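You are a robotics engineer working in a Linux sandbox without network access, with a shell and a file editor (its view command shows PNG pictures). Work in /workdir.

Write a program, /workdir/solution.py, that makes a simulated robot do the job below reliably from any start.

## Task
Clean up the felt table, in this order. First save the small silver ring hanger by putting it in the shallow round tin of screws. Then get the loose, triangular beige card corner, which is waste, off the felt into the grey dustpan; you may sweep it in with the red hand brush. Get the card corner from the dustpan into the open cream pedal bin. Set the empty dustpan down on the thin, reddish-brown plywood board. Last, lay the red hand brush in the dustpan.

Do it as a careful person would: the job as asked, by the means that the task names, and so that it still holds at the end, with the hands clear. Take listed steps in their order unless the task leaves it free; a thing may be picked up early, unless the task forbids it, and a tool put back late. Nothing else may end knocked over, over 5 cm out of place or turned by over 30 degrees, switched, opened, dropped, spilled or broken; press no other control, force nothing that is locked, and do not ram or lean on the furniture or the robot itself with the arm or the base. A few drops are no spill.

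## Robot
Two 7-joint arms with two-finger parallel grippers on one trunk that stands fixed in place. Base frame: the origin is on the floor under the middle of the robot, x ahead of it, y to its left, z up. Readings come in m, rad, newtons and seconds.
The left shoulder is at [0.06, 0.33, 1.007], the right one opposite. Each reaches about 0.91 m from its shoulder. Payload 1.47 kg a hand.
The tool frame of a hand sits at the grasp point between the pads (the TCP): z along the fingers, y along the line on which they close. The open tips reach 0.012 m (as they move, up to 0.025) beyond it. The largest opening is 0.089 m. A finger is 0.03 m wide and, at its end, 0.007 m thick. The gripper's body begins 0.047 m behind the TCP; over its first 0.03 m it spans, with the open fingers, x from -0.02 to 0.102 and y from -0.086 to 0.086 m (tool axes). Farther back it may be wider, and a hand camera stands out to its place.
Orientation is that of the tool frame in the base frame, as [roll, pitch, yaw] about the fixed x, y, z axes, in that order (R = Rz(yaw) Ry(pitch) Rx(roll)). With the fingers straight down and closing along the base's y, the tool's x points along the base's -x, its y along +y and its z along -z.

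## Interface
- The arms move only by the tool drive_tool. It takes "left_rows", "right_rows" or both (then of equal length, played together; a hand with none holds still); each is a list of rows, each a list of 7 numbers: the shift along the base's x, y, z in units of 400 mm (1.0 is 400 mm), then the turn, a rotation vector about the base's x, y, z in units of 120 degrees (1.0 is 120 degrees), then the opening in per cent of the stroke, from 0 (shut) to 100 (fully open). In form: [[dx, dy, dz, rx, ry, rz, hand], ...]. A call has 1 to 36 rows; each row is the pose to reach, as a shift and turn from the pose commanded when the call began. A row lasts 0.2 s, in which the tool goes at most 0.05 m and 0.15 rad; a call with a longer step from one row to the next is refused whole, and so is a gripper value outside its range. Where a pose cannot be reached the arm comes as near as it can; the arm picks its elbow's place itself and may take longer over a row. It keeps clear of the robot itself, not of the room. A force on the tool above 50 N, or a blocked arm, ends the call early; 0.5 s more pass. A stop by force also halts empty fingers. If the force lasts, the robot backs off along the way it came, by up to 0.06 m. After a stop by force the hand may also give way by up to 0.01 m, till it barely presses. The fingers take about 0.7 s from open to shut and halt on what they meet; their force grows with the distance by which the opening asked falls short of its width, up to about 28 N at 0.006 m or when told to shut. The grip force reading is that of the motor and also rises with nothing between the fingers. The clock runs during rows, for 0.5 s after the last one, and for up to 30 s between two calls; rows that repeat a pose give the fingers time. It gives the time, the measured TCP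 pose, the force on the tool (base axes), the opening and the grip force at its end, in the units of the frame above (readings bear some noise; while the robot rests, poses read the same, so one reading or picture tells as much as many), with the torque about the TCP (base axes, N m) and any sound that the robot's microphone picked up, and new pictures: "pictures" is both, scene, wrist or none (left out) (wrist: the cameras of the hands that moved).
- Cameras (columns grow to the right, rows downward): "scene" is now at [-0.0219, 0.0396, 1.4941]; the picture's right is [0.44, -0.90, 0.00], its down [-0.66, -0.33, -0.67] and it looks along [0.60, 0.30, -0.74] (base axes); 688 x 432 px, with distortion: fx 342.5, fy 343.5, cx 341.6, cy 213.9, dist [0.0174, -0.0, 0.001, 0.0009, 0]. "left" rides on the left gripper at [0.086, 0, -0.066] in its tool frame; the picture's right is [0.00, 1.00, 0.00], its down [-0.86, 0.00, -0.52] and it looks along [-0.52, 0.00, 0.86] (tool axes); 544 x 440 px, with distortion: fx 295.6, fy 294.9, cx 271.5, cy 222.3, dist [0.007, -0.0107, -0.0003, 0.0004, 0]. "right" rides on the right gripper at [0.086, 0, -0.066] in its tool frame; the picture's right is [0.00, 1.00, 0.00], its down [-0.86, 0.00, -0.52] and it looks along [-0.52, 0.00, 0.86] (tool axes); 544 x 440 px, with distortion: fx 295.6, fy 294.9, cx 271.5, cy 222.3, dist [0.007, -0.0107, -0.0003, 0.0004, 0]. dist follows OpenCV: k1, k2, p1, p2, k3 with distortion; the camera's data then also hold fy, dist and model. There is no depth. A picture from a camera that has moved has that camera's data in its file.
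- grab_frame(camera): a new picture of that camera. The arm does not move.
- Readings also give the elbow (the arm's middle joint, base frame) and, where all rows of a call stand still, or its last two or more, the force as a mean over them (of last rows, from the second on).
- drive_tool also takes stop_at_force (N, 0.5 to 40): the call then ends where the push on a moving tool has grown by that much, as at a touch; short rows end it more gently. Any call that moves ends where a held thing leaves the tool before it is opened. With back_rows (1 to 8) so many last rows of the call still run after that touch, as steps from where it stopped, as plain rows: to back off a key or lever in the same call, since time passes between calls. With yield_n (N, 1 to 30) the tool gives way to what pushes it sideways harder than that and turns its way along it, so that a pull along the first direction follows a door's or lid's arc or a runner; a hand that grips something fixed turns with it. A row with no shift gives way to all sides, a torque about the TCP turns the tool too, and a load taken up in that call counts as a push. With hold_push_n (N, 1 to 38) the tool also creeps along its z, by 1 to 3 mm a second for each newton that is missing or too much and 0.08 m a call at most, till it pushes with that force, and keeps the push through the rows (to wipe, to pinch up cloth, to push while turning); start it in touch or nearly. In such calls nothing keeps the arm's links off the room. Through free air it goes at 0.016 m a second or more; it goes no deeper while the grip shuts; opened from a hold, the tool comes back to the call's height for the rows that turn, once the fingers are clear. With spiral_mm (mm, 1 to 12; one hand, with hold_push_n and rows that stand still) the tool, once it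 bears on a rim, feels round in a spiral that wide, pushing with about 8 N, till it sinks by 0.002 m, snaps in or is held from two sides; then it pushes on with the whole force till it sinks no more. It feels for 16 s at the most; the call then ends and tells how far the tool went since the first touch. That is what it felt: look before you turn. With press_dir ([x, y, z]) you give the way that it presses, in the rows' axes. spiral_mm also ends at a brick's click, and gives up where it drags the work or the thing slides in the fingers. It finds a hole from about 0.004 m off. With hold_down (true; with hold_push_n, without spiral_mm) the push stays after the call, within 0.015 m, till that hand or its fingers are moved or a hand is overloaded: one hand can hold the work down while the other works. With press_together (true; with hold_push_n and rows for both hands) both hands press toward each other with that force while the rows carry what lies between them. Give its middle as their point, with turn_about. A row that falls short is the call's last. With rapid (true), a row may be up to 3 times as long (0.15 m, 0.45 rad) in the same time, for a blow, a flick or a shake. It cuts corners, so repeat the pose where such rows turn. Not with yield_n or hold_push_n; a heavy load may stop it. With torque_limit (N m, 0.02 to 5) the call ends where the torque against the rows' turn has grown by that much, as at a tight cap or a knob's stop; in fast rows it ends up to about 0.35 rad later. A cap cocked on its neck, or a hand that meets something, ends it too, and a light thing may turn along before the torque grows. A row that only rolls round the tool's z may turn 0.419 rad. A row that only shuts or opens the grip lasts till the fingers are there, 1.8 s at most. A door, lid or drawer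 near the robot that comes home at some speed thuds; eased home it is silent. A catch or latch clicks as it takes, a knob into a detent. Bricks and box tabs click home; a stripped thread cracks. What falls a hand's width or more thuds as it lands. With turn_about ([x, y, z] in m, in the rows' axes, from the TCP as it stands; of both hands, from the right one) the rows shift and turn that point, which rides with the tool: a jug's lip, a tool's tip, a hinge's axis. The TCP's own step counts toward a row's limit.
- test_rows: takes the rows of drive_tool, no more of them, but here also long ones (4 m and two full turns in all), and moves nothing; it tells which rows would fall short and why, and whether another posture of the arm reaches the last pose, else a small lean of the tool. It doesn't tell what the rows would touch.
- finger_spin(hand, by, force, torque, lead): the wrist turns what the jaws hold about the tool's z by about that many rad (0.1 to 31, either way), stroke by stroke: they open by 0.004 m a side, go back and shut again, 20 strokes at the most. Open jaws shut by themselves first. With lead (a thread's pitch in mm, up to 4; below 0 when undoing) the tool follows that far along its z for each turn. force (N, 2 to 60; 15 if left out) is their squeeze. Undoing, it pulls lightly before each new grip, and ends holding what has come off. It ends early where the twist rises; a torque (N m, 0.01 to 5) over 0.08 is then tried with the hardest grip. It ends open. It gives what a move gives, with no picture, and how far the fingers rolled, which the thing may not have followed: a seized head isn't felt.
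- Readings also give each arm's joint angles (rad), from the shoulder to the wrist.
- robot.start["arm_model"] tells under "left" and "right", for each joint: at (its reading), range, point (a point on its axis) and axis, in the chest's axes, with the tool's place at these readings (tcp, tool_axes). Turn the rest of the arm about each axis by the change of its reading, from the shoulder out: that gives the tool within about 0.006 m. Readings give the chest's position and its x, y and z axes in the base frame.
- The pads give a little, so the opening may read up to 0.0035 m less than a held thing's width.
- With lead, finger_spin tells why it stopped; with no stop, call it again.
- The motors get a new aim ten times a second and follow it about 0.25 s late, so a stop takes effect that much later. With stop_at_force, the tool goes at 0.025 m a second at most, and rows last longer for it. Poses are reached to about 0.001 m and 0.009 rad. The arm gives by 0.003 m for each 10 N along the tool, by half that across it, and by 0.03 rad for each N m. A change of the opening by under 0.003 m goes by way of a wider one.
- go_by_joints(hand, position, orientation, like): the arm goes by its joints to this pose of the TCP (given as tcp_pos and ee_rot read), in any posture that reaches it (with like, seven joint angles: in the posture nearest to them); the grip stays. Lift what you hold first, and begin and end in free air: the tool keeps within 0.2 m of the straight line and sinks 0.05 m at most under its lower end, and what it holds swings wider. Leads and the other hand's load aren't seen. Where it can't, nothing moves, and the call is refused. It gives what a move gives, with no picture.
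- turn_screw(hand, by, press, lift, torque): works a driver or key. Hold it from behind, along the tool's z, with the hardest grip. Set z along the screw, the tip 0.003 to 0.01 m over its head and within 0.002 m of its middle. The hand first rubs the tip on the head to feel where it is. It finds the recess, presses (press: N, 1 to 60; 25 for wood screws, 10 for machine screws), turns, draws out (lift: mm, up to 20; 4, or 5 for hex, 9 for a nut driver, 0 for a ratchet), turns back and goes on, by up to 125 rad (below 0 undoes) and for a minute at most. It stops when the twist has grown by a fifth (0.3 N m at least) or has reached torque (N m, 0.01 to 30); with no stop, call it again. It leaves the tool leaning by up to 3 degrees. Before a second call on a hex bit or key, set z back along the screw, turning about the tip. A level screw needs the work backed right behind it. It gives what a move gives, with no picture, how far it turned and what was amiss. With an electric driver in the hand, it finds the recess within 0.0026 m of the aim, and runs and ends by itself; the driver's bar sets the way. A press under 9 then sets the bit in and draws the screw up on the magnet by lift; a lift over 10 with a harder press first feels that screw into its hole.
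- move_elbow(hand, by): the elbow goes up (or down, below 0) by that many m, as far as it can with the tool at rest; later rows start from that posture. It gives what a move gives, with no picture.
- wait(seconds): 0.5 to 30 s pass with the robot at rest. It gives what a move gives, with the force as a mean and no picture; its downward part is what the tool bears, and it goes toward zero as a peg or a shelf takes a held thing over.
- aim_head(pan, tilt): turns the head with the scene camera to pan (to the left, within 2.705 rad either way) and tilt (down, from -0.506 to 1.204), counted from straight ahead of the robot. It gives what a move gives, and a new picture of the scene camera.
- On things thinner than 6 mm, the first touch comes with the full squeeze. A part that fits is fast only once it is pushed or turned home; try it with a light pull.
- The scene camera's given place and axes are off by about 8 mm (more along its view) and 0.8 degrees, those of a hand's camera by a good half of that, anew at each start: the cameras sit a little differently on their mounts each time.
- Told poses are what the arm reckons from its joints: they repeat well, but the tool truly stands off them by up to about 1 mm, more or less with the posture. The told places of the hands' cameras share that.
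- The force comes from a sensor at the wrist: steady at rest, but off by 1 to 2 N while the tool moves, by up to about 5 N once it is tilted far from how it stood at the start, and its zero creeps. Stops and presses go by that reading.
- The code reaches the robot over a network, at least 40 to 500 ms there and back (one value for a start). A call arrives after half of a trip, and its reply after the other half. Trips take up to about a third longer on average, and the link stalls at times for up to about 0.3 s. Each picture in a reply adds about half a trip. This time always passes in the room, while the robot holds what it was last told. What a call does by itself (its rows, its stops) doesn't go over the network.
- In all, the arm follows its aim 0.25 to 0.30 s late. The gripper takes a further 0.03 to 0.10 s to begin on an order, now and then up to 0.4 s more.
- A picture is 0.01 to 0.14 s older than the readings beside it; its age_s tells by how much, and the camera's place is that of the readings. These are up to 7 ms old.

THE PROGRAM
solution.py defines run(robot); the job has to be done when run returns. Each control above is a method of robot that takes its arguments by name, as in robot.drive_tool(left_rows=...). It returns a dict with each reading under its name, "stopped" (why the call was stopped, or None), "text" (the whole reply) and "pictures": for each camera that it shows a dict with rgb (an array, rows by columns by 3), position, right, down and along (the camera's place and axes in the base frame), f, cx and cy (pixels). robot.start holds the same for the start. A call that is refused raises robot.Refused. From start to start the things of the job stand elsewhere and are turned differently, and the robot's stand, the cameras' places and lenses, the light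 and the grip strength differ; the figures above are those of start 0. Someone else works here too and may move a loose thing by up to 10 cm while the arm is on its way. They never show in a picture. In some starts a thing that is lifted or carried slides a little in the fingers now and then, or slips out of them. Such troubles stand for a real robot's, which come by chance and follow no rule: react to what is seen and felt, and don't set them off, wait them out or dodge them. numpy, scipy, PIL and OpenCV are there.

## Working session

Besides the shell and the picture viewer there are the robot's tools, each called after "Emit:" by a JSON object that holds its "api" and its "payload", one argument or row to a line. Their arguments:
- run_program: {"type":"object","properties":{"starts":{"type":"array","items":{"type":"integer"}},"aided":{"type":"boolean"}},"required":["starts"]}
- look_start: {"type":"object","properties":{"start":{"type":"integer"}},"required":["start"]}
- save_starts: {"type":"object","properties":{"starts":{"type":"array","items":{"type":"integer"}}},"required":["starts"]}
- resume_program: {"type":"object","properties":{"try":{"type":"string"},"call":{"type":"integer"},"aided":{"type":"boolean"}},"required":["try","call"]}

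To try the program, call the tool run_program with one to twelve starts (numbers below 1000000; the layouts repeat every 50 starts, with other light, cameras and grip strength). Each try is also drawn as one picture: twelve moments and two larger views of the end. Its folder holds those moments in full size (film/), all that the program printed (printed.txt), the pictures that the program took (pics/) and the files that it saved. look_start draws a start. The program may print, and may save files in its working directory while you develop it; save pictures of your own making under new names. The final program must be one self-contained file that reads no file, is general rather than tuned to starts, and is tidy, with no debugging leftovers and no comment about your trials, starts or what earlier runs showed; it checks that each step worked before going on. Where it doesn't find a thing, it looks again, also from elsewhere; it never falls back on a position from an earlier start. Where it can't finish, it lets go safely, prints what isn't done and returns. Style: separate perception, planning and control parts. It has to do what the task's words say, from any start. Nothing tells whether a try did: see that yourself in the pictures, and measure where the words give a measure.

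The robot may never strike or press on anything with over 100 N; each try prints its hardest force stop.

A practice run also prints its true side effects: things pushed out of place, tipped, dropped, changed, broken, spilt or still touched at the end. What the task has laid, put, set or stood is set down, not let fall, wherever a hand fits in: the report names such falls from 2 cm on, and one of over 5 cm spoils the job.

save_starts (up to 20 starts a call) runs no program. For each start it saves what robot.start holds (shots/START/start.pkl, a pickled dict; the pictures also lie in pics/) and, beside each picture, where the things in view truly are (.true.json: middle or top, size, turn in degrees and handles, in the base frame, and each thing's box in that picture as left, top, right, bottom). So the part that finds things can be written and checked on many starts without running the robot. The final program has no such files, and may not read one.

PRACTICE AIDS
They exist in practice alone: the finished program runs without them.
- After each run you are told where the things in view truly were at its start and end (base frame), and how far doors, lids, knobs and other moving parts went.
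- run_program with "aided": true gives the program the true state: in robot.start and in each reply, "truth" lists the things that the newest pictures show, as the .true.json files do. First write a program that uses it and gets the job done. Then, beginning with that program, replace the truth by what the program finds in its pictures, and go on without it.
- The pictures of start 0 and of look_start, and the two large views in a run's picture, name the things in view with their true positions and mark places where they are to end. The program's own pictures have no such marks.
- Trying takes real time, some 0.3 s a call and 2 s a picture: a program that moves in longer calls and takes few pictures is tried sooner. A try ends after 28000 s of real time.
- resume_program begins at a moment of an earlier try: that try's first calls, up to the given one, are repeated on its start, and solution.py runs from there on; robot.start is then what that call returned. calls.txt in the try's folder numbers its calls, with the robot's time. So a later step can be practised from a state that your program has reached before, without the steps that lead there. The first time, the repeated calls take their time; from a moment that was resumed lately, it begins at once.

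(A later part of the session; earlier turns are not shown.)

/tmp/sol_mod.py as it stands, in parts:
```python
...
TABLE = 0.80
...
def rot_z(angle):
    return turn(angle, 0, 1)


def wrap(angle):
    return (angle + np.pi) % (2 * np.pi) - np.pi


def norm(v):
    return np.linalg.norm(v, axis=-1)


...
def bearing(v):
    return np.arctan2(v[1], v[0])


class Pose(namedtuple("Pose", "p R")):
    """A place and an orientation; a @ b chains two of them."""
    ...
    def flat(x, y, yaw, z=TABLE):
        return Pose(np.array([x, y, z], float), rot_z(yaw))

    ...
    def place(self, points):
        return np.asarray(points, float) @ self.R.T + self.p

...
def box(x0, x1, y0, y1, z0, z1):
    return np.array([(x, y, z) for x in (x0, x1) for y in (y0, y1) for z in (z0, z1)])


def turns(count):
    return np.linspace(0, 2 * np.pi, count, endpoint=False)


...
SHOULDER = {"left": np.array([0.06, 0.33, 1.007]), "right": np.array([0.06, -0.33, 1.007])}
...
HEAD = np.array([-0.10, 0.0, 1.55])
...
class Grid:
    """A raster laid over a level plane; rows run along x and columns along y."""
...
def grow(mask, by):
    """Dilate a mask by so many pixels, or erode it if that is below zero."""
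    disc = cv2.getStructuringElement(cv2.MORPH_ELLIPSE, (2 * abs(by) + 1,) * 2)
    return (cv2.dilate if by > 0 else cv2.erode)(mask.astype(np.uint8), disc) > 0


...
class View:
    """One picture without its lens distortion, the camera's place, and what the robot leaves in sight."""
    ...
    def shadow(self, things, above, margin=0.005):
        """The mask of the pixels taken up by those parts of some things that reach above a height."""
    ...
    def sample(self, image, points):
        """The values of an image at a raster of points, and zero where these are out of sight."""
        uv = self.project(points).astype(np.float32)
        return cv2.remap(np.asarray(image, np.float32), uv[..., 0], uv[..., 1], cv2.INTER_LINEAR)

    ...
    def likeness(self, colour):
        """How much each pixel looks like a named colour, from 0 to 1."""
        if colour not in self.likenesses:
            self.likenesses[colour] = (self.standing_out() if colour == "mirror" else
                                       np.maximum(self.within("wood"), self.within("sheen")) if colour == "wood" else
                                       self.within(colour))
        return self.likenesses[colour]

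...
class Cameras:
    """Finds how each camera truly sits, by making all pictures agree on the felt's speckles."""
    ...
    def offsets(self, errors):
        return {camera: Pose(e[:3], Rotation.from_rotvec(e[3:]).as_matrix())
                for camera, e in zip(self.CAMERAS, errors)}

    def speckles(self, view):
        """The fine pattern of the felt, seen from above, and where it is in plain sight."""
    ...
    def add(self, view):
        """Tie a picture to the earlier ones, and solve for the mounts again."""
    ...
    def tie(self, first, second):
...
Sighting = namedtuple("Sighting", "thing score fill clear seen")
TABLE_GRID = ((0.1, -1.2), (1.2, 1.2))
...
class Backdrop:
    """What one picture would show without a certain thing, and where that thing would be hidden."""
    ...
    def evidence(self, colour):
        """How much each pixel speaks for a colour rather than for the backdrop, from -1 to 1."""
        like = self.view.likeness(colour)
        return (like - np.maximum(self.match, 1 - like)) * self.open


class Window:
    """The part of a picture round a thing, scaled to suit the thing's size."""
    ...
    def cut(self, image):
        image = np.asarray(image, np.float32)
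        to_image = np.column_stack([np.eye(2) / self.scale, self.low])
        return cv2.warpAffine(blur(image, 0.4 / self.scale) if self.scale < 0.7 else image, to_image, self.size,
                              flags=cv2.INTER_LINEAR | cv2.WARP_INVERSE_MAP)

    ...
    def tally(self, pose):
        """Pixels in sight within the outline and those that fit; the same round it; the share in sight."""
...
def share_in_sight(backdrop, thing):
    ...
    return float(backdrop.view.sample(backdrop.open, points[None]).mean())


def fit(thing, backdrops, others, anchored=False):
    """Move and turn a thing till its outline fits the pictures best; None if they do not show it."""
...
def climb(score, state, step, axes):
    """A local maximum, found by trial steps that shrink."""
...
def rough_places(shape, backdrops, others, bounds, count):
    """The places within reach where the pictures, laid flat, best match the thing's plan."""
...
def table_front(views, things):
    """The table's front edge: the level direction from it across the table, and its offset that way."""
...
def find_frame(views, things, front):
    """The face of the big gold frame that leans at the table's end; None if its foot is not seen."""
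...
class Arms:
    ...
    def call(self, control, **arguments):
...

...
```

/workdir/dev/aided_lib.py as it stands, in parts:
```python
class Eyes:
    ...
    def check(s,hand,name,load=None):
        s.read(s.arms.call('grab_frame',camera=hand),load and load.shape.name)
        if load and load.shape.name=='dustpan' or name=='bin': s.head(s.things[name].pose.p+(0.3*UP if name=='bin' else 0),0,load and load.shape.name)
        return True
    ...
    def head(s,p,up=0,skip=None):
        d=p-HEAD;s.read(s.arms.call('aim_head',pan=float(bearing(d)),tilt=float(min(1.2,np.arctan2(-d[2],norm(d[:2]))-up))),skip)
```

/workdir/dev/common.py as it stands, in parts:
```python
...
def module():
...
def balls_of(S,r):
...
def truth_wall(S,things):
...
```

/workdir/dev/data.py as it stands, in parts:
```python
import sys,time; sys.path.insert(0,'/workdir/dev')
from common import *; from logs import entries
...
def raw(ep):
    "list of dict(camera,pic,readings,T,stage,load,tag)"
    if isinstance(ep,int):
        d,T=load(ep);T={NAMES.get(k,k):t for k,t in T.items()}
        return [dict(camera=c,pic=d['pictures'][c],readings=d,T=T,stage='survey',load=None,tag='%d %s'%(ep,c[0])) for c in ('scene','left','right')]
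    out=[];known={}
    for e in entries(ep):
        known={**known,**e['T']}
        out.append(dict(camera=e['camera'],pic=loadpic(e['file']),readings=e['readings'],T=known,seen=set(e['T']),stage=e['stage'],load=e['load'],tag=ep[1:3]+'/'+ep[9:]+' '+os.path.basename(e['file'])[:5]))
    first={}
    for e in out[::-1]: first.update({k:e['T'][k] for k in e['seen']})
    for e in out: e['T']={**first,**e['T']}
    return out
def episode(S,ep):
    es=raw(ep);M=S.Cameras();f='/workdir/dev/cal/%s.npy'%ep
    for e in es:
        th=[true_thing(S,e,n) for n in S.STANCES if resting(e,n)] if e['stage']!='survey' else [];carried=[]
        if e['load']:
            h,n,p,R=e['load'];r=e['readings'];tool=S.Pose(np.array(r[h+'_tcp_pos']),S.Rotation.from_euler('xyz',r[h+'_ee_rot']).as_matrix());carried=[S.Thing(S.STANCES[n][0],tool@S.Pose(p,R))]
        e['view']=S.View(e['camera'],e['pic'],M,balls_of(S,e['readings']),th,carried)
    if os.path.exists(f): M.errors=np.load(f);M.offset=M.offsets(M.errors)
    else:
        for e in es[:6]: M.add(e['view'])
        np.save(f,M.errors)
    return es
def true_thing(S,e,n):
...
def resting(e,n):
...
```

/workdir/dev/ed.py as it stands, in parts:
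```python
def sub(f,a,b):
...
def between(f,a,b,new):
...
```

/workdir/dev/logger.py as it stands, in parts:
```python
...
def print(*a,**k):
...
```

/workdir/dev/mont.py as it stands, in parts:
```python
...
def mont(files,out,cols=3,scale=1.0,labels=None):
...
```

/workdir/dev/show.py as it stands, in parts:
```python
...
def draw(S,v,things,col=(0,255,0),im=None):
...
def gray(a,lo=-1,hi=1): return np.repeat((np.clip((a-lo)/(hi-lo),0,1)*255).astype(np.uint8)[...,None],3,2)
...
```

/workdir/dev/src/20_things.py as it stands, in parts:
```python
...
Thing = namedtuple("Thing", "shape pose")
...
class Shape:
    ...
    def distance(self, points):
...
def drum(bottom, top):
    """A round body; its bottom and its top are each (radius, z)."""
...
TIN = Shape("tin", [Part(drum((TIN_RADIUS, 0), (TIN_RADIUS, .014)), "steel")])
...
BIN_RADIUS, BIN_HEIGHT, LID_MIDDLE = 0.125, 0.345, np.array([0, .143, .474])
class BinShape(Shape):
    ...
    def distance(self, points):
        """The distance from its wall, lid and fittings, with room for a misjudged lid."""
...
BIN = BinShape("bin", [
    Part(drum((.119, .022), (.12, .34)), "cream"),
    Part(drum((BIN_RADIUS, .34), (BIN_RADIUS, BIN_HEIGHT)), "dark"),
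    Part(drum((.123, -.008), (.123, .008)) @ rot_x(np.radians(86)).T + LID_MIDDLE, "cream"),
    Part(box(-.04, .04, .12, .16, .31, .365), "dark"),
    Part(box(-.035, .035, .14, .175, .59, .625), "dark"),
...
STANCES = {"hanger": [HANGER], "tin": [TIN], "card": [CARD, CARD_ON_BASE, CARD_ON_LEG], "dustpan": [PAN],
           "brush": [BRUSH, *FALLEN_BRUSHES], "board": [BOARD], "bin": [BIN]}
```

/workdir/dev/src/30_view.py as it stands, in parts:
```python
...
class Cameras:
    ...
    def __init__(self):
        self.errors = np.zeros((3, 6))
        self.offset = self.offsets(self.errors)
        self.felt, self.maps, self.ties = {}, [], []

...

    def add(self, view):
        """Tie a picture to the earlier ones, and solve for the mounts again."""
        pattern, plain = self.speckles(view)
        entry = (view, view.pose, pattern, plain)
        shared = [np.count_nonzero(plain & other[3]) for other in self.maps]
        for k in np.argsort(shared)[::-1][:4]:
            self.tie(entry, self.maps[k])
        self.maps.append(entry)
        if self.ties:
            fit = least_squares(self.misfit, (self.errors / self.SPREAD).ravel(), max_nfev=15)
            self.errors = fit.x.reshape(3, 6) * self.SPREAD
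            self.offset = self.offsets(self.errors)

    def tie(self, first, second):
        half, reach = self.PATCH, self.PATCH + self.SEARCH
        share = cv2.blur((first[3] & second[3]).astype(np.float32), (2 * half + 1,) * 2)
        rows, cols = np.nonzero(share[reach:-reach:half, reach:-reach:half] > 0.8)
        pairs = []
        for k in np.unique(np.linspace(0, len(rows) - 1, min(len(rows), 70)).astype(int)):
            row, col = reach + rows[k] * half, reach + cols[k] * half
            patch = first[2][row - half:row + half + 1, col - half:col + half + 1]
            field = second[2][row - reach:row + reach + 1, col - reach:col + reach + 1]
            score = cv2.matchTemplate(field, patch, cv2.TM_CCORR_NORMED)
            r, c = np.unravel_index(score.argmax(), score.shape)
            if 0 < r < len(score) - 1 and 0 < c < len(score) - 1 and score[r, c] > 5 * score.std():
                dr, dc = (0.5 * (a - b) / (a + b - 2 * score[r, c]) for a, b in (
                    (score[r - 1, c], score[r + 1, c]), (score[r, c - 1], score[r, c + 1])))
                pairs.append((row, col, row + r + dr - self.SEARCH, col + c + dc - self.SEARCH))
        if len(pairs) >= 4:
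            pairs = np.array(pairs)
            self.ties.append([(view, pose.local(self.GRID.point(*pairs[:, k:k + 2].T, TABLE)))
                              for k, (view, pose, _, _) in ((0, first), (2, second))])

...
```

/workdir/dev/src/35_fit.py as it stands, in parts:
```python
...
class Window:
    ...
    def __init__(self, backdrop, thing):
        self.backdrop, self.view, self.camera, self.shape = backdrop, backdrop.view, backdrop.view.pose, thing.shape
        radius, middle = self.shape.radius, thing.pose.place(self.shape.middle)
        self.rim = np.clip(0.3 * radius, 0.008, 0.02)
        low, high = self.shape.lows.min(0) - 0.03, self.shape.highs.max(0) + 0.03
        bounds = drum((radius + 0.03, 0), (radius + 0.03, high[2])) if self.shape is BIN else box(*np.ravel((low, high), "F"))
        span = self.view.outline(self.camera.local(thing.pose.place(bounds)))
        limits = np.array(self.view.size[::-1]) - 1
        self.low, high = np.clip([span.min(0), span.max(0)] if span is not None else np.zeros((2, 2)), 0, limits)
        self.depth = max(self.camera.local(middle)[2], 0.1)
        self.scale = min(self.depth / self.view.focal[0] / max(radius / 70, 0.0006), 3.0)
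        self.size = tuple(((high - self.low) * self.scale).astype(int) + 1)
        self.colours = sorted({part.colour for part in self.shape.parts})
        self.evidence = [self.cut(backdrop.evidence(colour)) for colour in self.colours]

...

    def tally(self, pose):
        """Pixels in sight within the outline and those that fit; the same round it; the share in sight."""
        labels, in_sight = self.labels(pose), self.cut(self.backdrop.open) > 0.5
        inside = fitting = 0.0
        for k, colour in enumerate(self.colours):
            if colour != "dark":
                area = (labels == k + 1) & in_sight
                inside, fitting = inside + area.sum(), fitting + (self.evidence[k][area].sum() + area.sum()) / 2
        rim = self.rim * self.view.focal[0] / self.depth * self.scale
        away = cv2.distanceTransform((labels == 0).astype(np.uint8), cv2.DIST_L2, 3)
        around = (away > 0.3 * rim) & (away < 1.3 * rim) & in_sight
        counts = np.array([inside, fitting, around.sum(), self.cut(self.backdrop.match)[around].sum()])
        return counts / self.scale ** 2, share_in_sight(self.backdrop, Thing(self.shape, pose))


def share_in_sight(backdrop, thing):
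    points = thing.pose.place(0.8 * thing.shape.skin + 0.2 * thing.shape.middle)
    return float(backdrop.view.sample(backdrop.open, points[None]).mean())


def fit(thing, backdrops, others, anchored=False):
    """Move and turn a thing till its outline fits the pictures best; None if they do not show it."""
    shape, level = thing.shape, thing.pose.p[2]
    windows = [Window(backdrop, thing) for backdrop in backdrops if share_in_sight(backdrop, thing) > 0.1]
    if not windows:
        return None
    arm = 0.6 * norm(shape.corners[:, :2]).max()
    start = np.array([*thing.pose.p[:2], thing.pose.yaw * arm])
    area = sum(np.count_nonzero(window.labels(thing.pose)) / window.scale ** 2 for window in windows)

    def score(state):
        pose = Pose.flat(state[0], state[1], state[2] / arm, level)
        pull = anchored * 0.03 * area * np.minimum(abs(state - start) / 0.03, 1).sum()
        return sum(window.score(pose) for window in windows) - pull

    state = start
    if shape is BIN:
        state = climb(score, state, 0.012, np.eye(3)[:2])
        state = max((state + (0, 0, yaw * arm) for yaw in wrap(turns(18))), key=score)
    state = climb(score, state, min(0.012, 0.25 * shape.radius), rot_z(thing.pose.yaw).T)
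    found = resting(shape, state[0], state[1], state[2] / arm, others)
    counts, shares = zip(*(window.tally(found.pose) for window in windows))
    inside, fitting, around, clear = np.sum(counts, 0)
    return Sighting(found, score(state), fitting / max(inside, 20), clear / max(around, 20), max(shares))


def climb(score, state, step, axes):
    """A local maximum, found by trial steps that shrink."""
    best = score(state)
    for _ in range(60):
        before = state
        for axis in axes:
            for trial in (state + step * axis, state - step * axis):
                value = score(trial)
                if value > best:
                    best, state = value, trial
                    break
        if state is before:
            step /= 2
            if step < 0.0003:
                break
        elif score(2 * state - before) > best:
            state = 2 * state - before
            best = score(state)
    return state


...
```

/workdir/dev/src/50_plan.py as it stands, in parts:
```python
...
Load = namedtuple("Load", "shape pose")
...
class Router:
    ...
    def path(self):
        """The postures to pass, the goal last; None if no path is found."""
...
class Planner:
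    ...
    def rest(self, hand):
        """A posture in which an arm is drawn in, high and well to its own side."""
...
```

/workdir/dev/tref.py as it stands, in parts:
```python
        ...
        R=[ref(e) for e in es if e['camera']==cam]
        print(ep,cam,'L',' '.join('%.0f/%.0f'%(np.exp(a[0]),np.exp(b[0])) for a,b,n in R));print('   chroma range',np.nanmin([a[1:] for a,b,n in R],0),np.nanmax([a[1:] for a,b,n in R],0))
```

```bash
cd /workdir/dev; python3 - <<'E'
from ed import *
between('35','    def tally(self','def share_in_sight','''    def tally(self, pose):
        """The pixels in sight within the outline and how many fit, and the same for a rim round it."""
        labels, in_sight = self.labels(pose), self.cut(self.backdrop.open) > 0.5
        fitting = 0.0
        for k, colour in enumerate(self.colours):
            fits = self.cut(self.view.likeness(colour)) if colour == "dark" else (self.evidence[k] + 1) / 2
            fitting += fits[(labels == k + 1) & in_sight].sum()
        rim = self.rim * self.view.focal[0] / self.depth * self.scale
        away = cv2.distanceTransform((labels == 0).astype(np.uint8), cv2.DIST_L2, 3)
        around = (away > 0.3 * rim) & (away < 1.3 * rim) & in_sight
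        clear = self.cut(self.backdrop.match)[around].sum()
        return np.array([np.count_nonzero(labels * in_sight), fitting, around.sum(), clear]) / self.scale ** 2


''')
between('35','def fit(thing','def climb','''def fit(thing, backdrops, others, anchor=None):
    """Move and turn a thing till its outline fits the pictures best; None if they do not show it.

    Where the pictures leave it open, the thing keeps to the anchor, its last known pose.
    """
    shape, level = thing.shape, thing.pose.p[2]
    windows = [Window(backdrop, thing) for backdrop in backdrops if share_in_sight(backdrop, thing) > 0.1]
    if not windows:
        return None
    arm = 0.6 * norm(shape.corners[:, :2]).max()
    area = sum(window.tally(thing.pose)[0] for window in windows)

    def score(state):
        pose = Pose.flat(state[0], state[1], state[2] / arm, level)
        off = [*(pose.p - anchor.p)[:2], arm * wrap(pose.yaw - anchor.yaw)] if anchor else 0
        return sum(window.score(pose) for window in windows) - area * np.minimum(np.abs(off), 0.03).sum()

    state, axes = np.array([*thing.pose.p[:2], thing.pose.yaw * arm]), rot_z(thing.pose.yaw).T
    if shape is BIN:
        state = climb(score, state, 0.012, axes[:2])
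        state = max((state + (0, 0, yaw * arm) for yaw in wrap(turns(18))), key=score)
    state = climb(score, state, min(0.012, 0.25 * shape.radius), axes[:2] if shape is TIN else axes)
    found = resting(shape, state[0], state[1], state[2] / arm, others)
    inside, fitting, around, clear = sum(window.tally(found.pose) for window in windows)
    seen = max(share_in_sight(window.backdrop, found) for window in windows)
    return Sighting(found, score(state), fitting / max(inside, 20), clear / max(around, 20), seen)


''')
sub('35','''        bounds = drum((radius + 0.03, 0), (radius + 0.03, high[2])) if self.shape is BIN else box(*np.ravel((low, high), "F"))
''','''        bounds = drum((0.24, 0), (0.24, high[2])) if self.shape is BIN else box(*np.ravel((low, high), "F"))
''')
E
cat > src/40_eyes.py <<'E'


# ======================================================================================
# Perception: keeping track of the table
# ======================================================================================

# The least fill, clear and seen with which a sighting counts.
LEAST = {"bin": (.80, .00, .35), "dustpan": (.80, .65, .45), "board": (.78, .58, .30), "card": (.70, .76, .60),
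         "tin": (.73, .78, .70), "brush": (.62, .45, .45), "hanger": (.62, .88, .80)}
# How much less is needed of a thing that is seen about where it is known to be.
LENIENCY = np.array([.10, .22, .22])


def middle_of(thing):
    return thing.pose.place(thing.shape.middle)


class Eyes:
    """Takes pictures and keeps the places of the things up to date.

    A thing is doubted while its place is only a guess.
    """

    CELLS = Grid(*TABLE_GRID, 0.02)

    def __init__(self, arms):
        self.arms, self.cameras = arms, Cameras()
        self.things, self.doubted = {}, set()
        self.front, self.walls = None, []
        self.bare = np.zeros(self.CELLS.shape, bool)

    def knows(self, name):
        return name in self.things and name not in self.doubted

    def expect(self, shape, pose):
        """Note where a thing should have come to rest."""
        x, y, _ = pose.place(shape.middle) - rot_z(pose.yaw) @ shape.middle
        self.things[shape.name] = resting(shape, x, y, pose.yaw, self.others(shape.name))
        self.doubted.add(shape.name)

    def others(self, name):
        """The things that lie on the table for sure, all but one."""
        held = self.arms.load and self.arms.load.shape.name
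        return {key: thing for key, thing in self.things.items() if key not in (name, held, *self.doubted)}

    def view(self, camera, picture):
        centres, radii = self.arms.balls()
        view = View(camera, picture, self.cameras, (centres, 1.1 * radii), self.others(None).values(),
                    self.arms.carried())
        self.cameras.add(view)
        return view

    def start_views(self):
        return [self.view(camera, picture) for camera, picture in self.arms.robot.start["pictures"].items()]

    def from_hand(self, hand):
        return self.view(hand, self.arms.call("grab_frame", camera=hand)["pictures"][hand])

    def from_head(self, point):
        ray = point - HEAD
        tilt = np.clip(np.arctan2(-ray[2], norm(ray[:2])), -0.5, 1.2)
        reply = self.arms.call("aim_head", pan=float(bearing(ray)), tilt=float(tilt))
        return self.view("scene", reply["pictures"]["scene"])

    def backdrops(self, thing, views):
        return [Backdrop(view, thing.shape, thing.pose.p[2], self.others(thing.shape.name)) for view in views]

    def share_seen(self, name, views):
        thing = self.things[name]
        return max(share_in_sight(backdrop, thing) for backdrop in self.backdrops(thing, views))

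    def counts(self, sighting):
        """Whether a sighting is good enough to be taken for the thing."""
        shape, known = sighting.thing.shape, self.things.get(sighting.thing.shape.name)
        in_place = known and norm(middle_of(sighting.thing) - middle_of(known)) < 0.015 + 0.1 * shape.radius
        return (np.array(sighting[2:]) >= LEAST[shape.name] - LENIENCY * bool(in_place)).all()

    def sightings(self, name, views, bounds):
        """The fits of a thing, on any of its sides, to the likeliest places within some bounds."""
        known, others = self.things.get(name), self.others(name)
        for shape in STANCES[name] if known else STANCES[name][:1]:
            backdrops = self.backdrops(Thing(shape, known.pose if known else Pose.flat(0, 0, 0)), views)
            anchor = known.pose if known and known.shape is shape else None
            starts = list(rough_places(shape, backdrops, others, bounds, 4 if bounds is TABLE_GRID else 2))
            for start in starts + [known] * bool(anchor):
                sighting = fit(start, backdrops, others, anchor)
                if sighting and self.counts(sighting):
                    yield sighting._replace(score=sighting.score * (1.0 if anchor or not known else 0.9))

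    def find(self, name, views, everywhere=True):
        """Look for a thing in some pictures, first about its last place; True if it is found."""
        areas = [TABLE_GRID] * everywhere
        if name in self.things:
            middle, reach = middle_of(self.things[name]), 0.13 + self.things[name].shape.radius
            areas.insert(0, (middle - reach, middle + reach))
        for bounds in areas:
            best = max(self.sightings(name, views, bounds), key=lambda sighting: sighting.score, default=None)
            if best:
                self.things[name] = best.thing
                self.doubted.discard(name)
                return True
        return False

    def review(self, views, but=None):
        """Catch up with any thing that the pictures show to have moved."""
        for name, thing in self.others(but).items():
            backdrops = self.backdrops(thing, views)
            far = min(norm(view.pose.p - thing.pose.p) for view in views) > 45 * thing.shape.radius
            if far or max(share_in_sight(backdrop, thing) for backdrop in backdrops) < max(0.6, LEAST[name][2]):
                continue
            sighting = fit(thing, backdrops, self.others(name), thing.pose)
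            if sighting and (np.array(sighting[2:]) >= LEAST[name]).all():
                self.things[name] = sighting.thing
            elif not (sighting and self.counts(sighting)) and not self.find(name, views, everywhere=False):
                self.doubted.add(name)

    def check(self, hand, name):
        """Measure a thing again from close by; False if it should be in sight but is not found."""
        views = [self.from_hand(hand)]
        if self.things[name].shape.radius > 0.2 and self.share_seen(name, views) < 0.6:
            views.append(self.from_head(middle_of(self.things[name])))
        found = self.find(name, views, everywhere=False)
        self.review(views, but=name)
        self.map_room(views)
        if not found and self.share_seen(name, views) > max(0.5, LEAST[name][2]):
            self.doubted.add(name)
        return self.knows(name)

    def map_room(self, views):
        """Note the table's edge, the frame at its end, and where the felt is bare."""
        things = self.others(None)
        self.front = self.front or table_front(views, things)
        frame = "bin" in things and find_frame(views, things, self.front)
        if frame and (not self.walls or -0.04 < frame.offset - self.walls[0].offset < 0):
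            self.walls = [frame]
        for view in views:
            shown = self.shows(view, 1.3)
            self.bare[shown] = view.sample(grow(view.felt, -2), self.CELLS.points(TABLE))[shown] > 0.9

    def shows(self, view, farthest):
        """The cells of the table that a picture shows from no farther than a distance."""
        points = self.CELLS.points(TABLE)
        in_sight = grow(view.free & ~view.shadow(self.others(None).values(), TABLE + 0.012), -3)
        return (view.sample(in_sight, points) > 0.99) & (norm(points - view.pose.p) < farthest)

    def table_cells(self):
        """The cells of the table on which a thing may lie within reach."""
        points = self.CELLS.points(TABLE + 0.01)
        across, edge = self.front
        cells = np.minimum(*(norm(points - shoulder) for shoulder in SHOULDER.values())) < 1.0
        cells &= (points @ across > edge) & (norm(points - self.things["bin"].pose.p) > BIN_RADIUS)
        for wall in self.walls:
            cells &= points @ wall.normal < wall.offset
        return cells
E
python3 - <<'E'
import sys; sys.path.insert(0,'/workdir/dev')
from ed import *
between('30','    def add(self, view):','    def tie(self','''    def add(self, view):
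        """Tie a picture to the earlier ones and solve for the mounts again, unless its kind is well tied."""
        kind = (view.camera, view.pose.p[2] < TABLE + 0.3)
        if self.tied.count(kind) >= (4 if view.camera == "scene" else 2):
            return
        pattern, plain = self.speckles(view)
        entry, ties = (view, view.pose, pattern, plain), len(self.ties)
        shared = [np.count_nonzero(plain & other[3]) for other in self.maps]
        for k in np.argsort(shared)[::-1][:4]:
            self.tie(entry, self.maps[k])
        if len(self.ties) > ties or len(self.maps) < 5:
            self.maps.append(entry)
            self.tied.append(kind)
        if len(self.ties) > ties:
            solved = least_squares(self.misfit, (self.errors / self.SPREAD).ravel(), max_nfev=15)
            self.errors = solved.x.reshape(3, 6) * self.SPREAD
            self.offset = self.offsets(self.errors)

''')
sub('30','self.felt, self.maps, self.ties = {}, [], []','self.felt, self.maps, self.ties, self.tied = {}, [], [], []')
E
cat > ttrack.py <<'E'
"replay logged runs through Eyes"
from data import *
S=module()
class FakeArms:
    load=None
    def balls(s): c,r=balls_of(S,s.e['readings']);return c,r/1.1
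    def carried(s):
        if not s.e['load']: return []
        h,n,p,R=s.e['load'];r=s.e['readings'];tool=S.Pose(np.array(r[h+'_tcp_pos']),S.Rotation.from_euler('xyz',r[h+'_ee_rot']).as_matrix());return [S.Thing(S.STANCES[n][0],tool@S.Pose(p,R))]
def err(th,tr):
    sym={'board':np.pi,'tin':1e-6}.get(th.shape.name,2*np.pi);d=(th.pose.yaw-tr.pose.yaw+sym/2)%sym-sym/2
    return np.linalg.norm((S.middle_of(th)-S.middle_of(tr))[:2])*1000,np.degrees(d)
for ep in sys.argv[1:]:
    es=raw(ep);A=FakeArms();E=S.Eyes(A);V=[];t0=time.time();o=ep+':';last={};prev=None
    for k,e in enumerate(es):
        A.e=e;c=A.carried();A.load=S.Load(c[0].shape,None) if c else None
        if prev and not c: E.expect(*prev[0])
        prev=c;v=E.view(e['camera'],e['pic'])
        if e['stage']=='survey':
            V.append(v)
            if es[k+1]['stage']!='survey':
                for n in S.LEAST: E.find(n,V)
                E.map_room(V);o+=' survey '+' '.join('%s %.0f/%.0f'%(n[:3],*err(t,true_thing(S,e,n))) for n,t in E.things.items())+'\n  '
            continue
        st=e['stage'];f={'take':st[1],'put':st[2],'done':st[1],'look':st[1],'mishap':st[1]}.get(st[0])
        if st[0]=='done' and st[2] in('tin','bin'): E.things.pop(f,None);f=st[2]
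        if f and not(A.load and A.load.shape.name==f):
            ok=E.find(f,[v],everywhere=not E.knows(f))
            if e['camera']!='scene' or ok: o+=' %s:%s'%(e['tag'][-5:-2]+st[0][0]+f[:3],'%.0f/%.0f'%err(E.things[f],true_thing(S,e,f))+('' if E.things[f].shape is S.STANCES[f][0] else '*') if ok else 'NO(%.1f)'%(E.share_seen(f,[v]) if f in E.things else -1))
        d0=set(E.doubted);E.review([v],f);E.map_room([v])
        for n,t in E.others(f).items():
            a=err(t,true_thing(S,e,n))
            if (a[0]>12 or abs(a[1])>6) and last.get(n)!=a: o+=' [%s %s %.0f/%.0f]'%(e['tag'][-5:],n,*a)
            last[n]=a
        if E.doubted-d0: o+=' [%s DOUBT %s]'%(e['tag'][-5:],E.doubted-d0)
    W=truth_wall(S,{'dustpan':true_thing(S,es[0],'dustpan')})[0]
    print(o,'wall %.0f'%(1000*(E.walls[0].offset-W.offset)),'%.0fs'%(time.time()-t0),flush=True)
E
sed -i 's/^Load = namedtuple.*$//' src/50_plan.py; sed -i 's/^Wall = namedtuple.*$/&\nLoad = namedtuple("Load", "shape pose")/' src/20_things.py
(OMP_NUM_THREADS=1 timeout 550 python3 ttrack.py 013_start{15,16,2,22} > /tmp/a.txt 2>&1 &  OMP_NUM_THREADS=1 timeout 550 python3 ttrack.py 013_start{27,33,8,9} > /tmp/b.txt 2>&1; wait); cat /tmp/a.txt /tmp/b.txt
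```

```text
013_start15: survey bin 7/0 dus 1/0 boa 9/0 car 5/1 tin 8/-0 bru 5/-0 han 4/0
   018than:3/0 020than:4/0 030ptin:NO(0.2) 049tcar:5/1 051tcar:3/-0 060pdus:3/-0 062pdus:4/-0 067dcar:3/-1 089tcar:3/-1 [089_l dustpan 27/-1] 091tcar:3/-1 108ldus:2/0 123tdus:1/0 [123_l DOUBT {'tin'}] 125tdus:48/1 139pboa:NO(0.0) 140pboa:8/0 142pboa:NO(0.0) 143pboa:7/0 147ddus:NO(0.2) 159tbru:3/1 165tbru:3/1 171tbru:3/1 wall -12 19s
013_start16: survey bin 1/1 dus 2/0 boa 3/-0 car 2/-1 tin 2/-0 bru 7/-1 han 1/0
   013than:1/0 [013_l dustpan 40/0] 015than:1/0 025ptin:1/-0 028ptin:3/-0 033dtin:1/-0 038tcar:2/0 040tcar:2/0 049pdus:41/-0 051pdus:42/-0 057dcar:2/2 061tcar:2/-0 063tcar:2/-0 077pbin:3/1 078pbin:3/1 080pbin:11/1 081pbin:2/1 086dbin:4/1 [086_l tin 15/-0] 087ldus:3/0 094tdus:9/0 096tdus:116/-91 111pboa:NO(0.0) 112pboa:5/0 114pboa:NO(0.0) 115pboa:6/1 119ddus:3/-0 129tbru:7/-0 131tbru:11/0 137mbru:2/3* 138lbru:2/3* 141tbru:3/1* 143tbru:2/-0* 155pdus:NO(0.4) 157pdus:NO(0.5) 161dbru:4/2* [161_l DOUBT {'board', 'dustpan'}] wall -10 17s
013_start2: survey bin 2/-1 dus 1/0 boa 3/-0 car 2/1 tin 2/-0 bru 8/1 han 2/-3
   013than:1/0 [013_l dustpan 36/1] 015than:1/-3 [020_l dustpan 32/6] 025mhan:437/111 032than:420/3 034mhan:421/-9 043tcar:1/-0 [043_l hanger 421/-9] 046tcar:1/0 057pdus:3/1 059pdus:4/1 064dcar:2/1 067tcar:2/1 070tcar:2/0 080pbin:8/-1 081pbin:4/1 083pbin:9/1 084pbin:4/1 089dbin:6/1 090ldus:1/0 096tdus:1/0 098tdus:1/0 114pboa:NO(0.0) 115pboa:3/-0 117pboa:NO(0.0) 118pboa:3/-1 122ddus:3/1 132tbru:6/2 134tbru:12/1 142pdus:271/-98 144pdus:260/-94 149dbru:6/0 [149_l dustpan 260/-94] [149_l DOUBT {'board'}] [150_s DOUBT {'dustpan'}] wall -9 16s
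013_start22: survey bin 4/1 dus 1/0 boa 2/0 car 5/1 tin 3/-0 bru 9/-1 han 2/0
   014than:1/0 [014_l DOUBT {'dustpan'}] 016than:2/0 025ptin:3/-0 027ptin:5/-0 032dtin:3/-0 044tcar:5/-0 046tcar:10/-0 058pdus:21/1 [058_r tin 15/-0] 061pdus:11/-7 066dcar:1/1 [066_r dustpan 16/11] 082tcar:3/1 085tcar:2/0 105pbin:2/0 106pbin:3/0 108pbin:12/0 109pbin:4/-0 114dbin:5/-0 115ldus:0/-0 126tdus:2/-1 129tdus:4/0 139pboa:5/1 140pboa:7/2 142pboa:NO(0.0) 143pboa:5/1 147ddus:1/-1 153tbru:9/0 155tbru:9/0 167pdus:0/0 169pdus:3/0 174dbru:7/0 wall 0 15s
013_start27: survey bin 3/0 dus 5/-0 boa 4/0 car 5/2 tin 2/0 bru 10/-1 han 3/-3
   011than:2/0 [011_l dustpan 35/5] 014than:3/0 022ptin:5/0 025ptin:7/0 030dtin:4/0 [030_l DOUBT {'card'}] 034tcar:8/0 037tcar:8/0 046pdus:4/0 [046_l tin 15/0] 049pdus:4/1 054dcar:2/0 [054_l tin 15/0] 058tcar:2/0 060tcar:5/0 [060_l DOUBT {'dustpan'}] 072pbin:8/0 073pbin:5/-1 075pbin:10/-1 076pbin:3/-1 081dbin:6/-0 082ldus:4/1 090tdus:12/1 [090_l DOUBT {'tin'}] 092tdus:90/91 108pboa:NO(0.1) 109pboa:4/0 111pboa:NO(0.0) 112pboa:5/0 116ddus:1/-0 125tbru:7/-2 127tbru:3/-2 132mbru:33/4* 133lbru:25/1* 136tbru:4/0* 138tbru:5/0* wall -5 17s
013_start33: survey bin 2/1 dus 3/0 boa 3/0 car 1/-1 tin 3/-0 bru 7/-1 han 2/0
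   014than:1/0 017than:1/0 [022_l dustpan 98/-175] 025ptin:1/-0 [025_l dustpan 74/179] 028ptin:4/-0 033dtin:2/-0 038tcar:4/1 040tcar:4/1 051pdus:5/0 053pdus:4/0 058dcar:3/0 069tcar:4/-1 072tcar:4/0 082pbin:9/1 083pbin:5/-1 085pbin:9/-1 086pbin:5/-1 091dbin:9/-1 092ldus:2/0 098tdus:10/0 100tdus:10/0 114pboa:NO(0.0) 115pboa:2/0 117pboa:NO(0.0) 118pboa:2/-0 122ddus:110/179 133tbru:1/-2 135tbru:2/-0 145pdus:NO(0.5) 147pdus:NO(0.6) 151dbru:1/0 wall -0 16s
013_start8: survey bin 3/-2 dus 2/-1 boa 3/-1 car 6/-0 tin 3/-0 han 2/0
   013than:1/0 [013_l DOUBT {'dustpan'}] 015than:2/0 023ptin:2/-0 026ptin:5/-0 031dtin:2/-0 037tcar:2/1 039tcar:2/2 049pdus:1/-0 051pdus:2/-0 056dcar:3/-0 059tcar:3/-0 062tcar:3/-0 [062_l DOUBT {'dustpan'}] 073pbin:3/-2 074pbin:3/-0 076pbin:5/-0 077pbin:4/0 082dbin:5/0 083ldus:2/0 091tdus:1/0 094tdus:1/0 110tdus:15/4 112tdus:89/91 121tdus:83/91 123tdus:85/91 138pboa:NO(0.0) 139pboa:3/-0 141pboa:NO(0.0) 142pboa:3/-1 146ddus:3/-0 153tbru:5/-0 156tbru:5/-0 160mbru:45/-11* 161lbru:45/-11* 164tbru:6/-2* [164_l DOUBT {'dustpan', 'board'}] 166tbru:NO(0.5) 173pdus:NO(0.2) 175pdus:NO(0.3) 180dbru:NO(0.7) wall -15 18s
013_start9: survey bin 6/-2 dus 4/-0 boa 4/-0 car 5/-3 tin 9/-0 han 3/-3
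   014than:3/0 016than:2/0 030ptin:4/-0 032ptin:7/-0 037dtin:5/-0 [037_r DOUBT {'card'}] 043tcar:8/-1 046tcar:9/0 055pdus:37/-0 058pdus:51/34 063dcar:8/-0 [063_r dustpan 51/34] 066tcar:8/-0 069tcar:16/-0 081pbin:10/-100 084pbin:10/-100 085pbin:2/5 090dbin:7/-97 091ldus:3/-0 [091_s bin 7/-97] 105tdus:5/-0 108tdus:108/-87 [112_s bin 2/12] [113_s bin 1/12] 116tdus:NO(0.8) 118tdus:107/-89 [124_s bin 1/12] 129pboa:NO(0.1) 130pboa:9/-0 [130_s bin 1/12] 132pboa:NO(0.1) 133pboa:7/-0 137ddus:1/-0 [138_s bin 3/6] 145tbru:2/-2 147tbru:3/1 155pdus:4/0 157pdus:3/0 162dbru:4/-0 wall -16 16s
```

```bash
cd /workdir/dev; cat > sh2.py <<'E'
from show import *
S=module();ims=[];lab=[];n,col=sys.argv[1:3];cache={}
for a in sys.argv[3:]:
    ep,k=a.split(':');ep=ep if '_' in ep else '013_start'+ep;es=cache.get(ep) or cache.setdefault(ep,episode(S,ep));e=[e for e in es if e['tag'][-5:-2]==k][0];v=e['view'];t=true_thing(S,e,n)
    others={k:true_thing(S,e,k) for k in S.STANCES if k!=n and resting(e,k)};B=S.Backdrop(v,t.shape,t.pose.p[2],others);s=S.fit(t,[B],others,t.pose)
    im=draw(S,v,[t]);im[~B.open]//=2;ims+=[im,draw(S,v,[s.thing] if s else [],(255,0,0),gray(B.evidence(col)))];lab+=[a,'f%.2f c%.2f v%.2f'%s[2:] if s else '']
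mont(ims,'/workdir/view/a.png',6,0.55,lab)
E
python3 sh2.py dustpan grey 16:013 16:049 16:096 16:155 2:013 2:142 22:058 27:092 33:025 33:122 33:145 8:112 9:055 9:108 15:125
```

```text
(no output)
```

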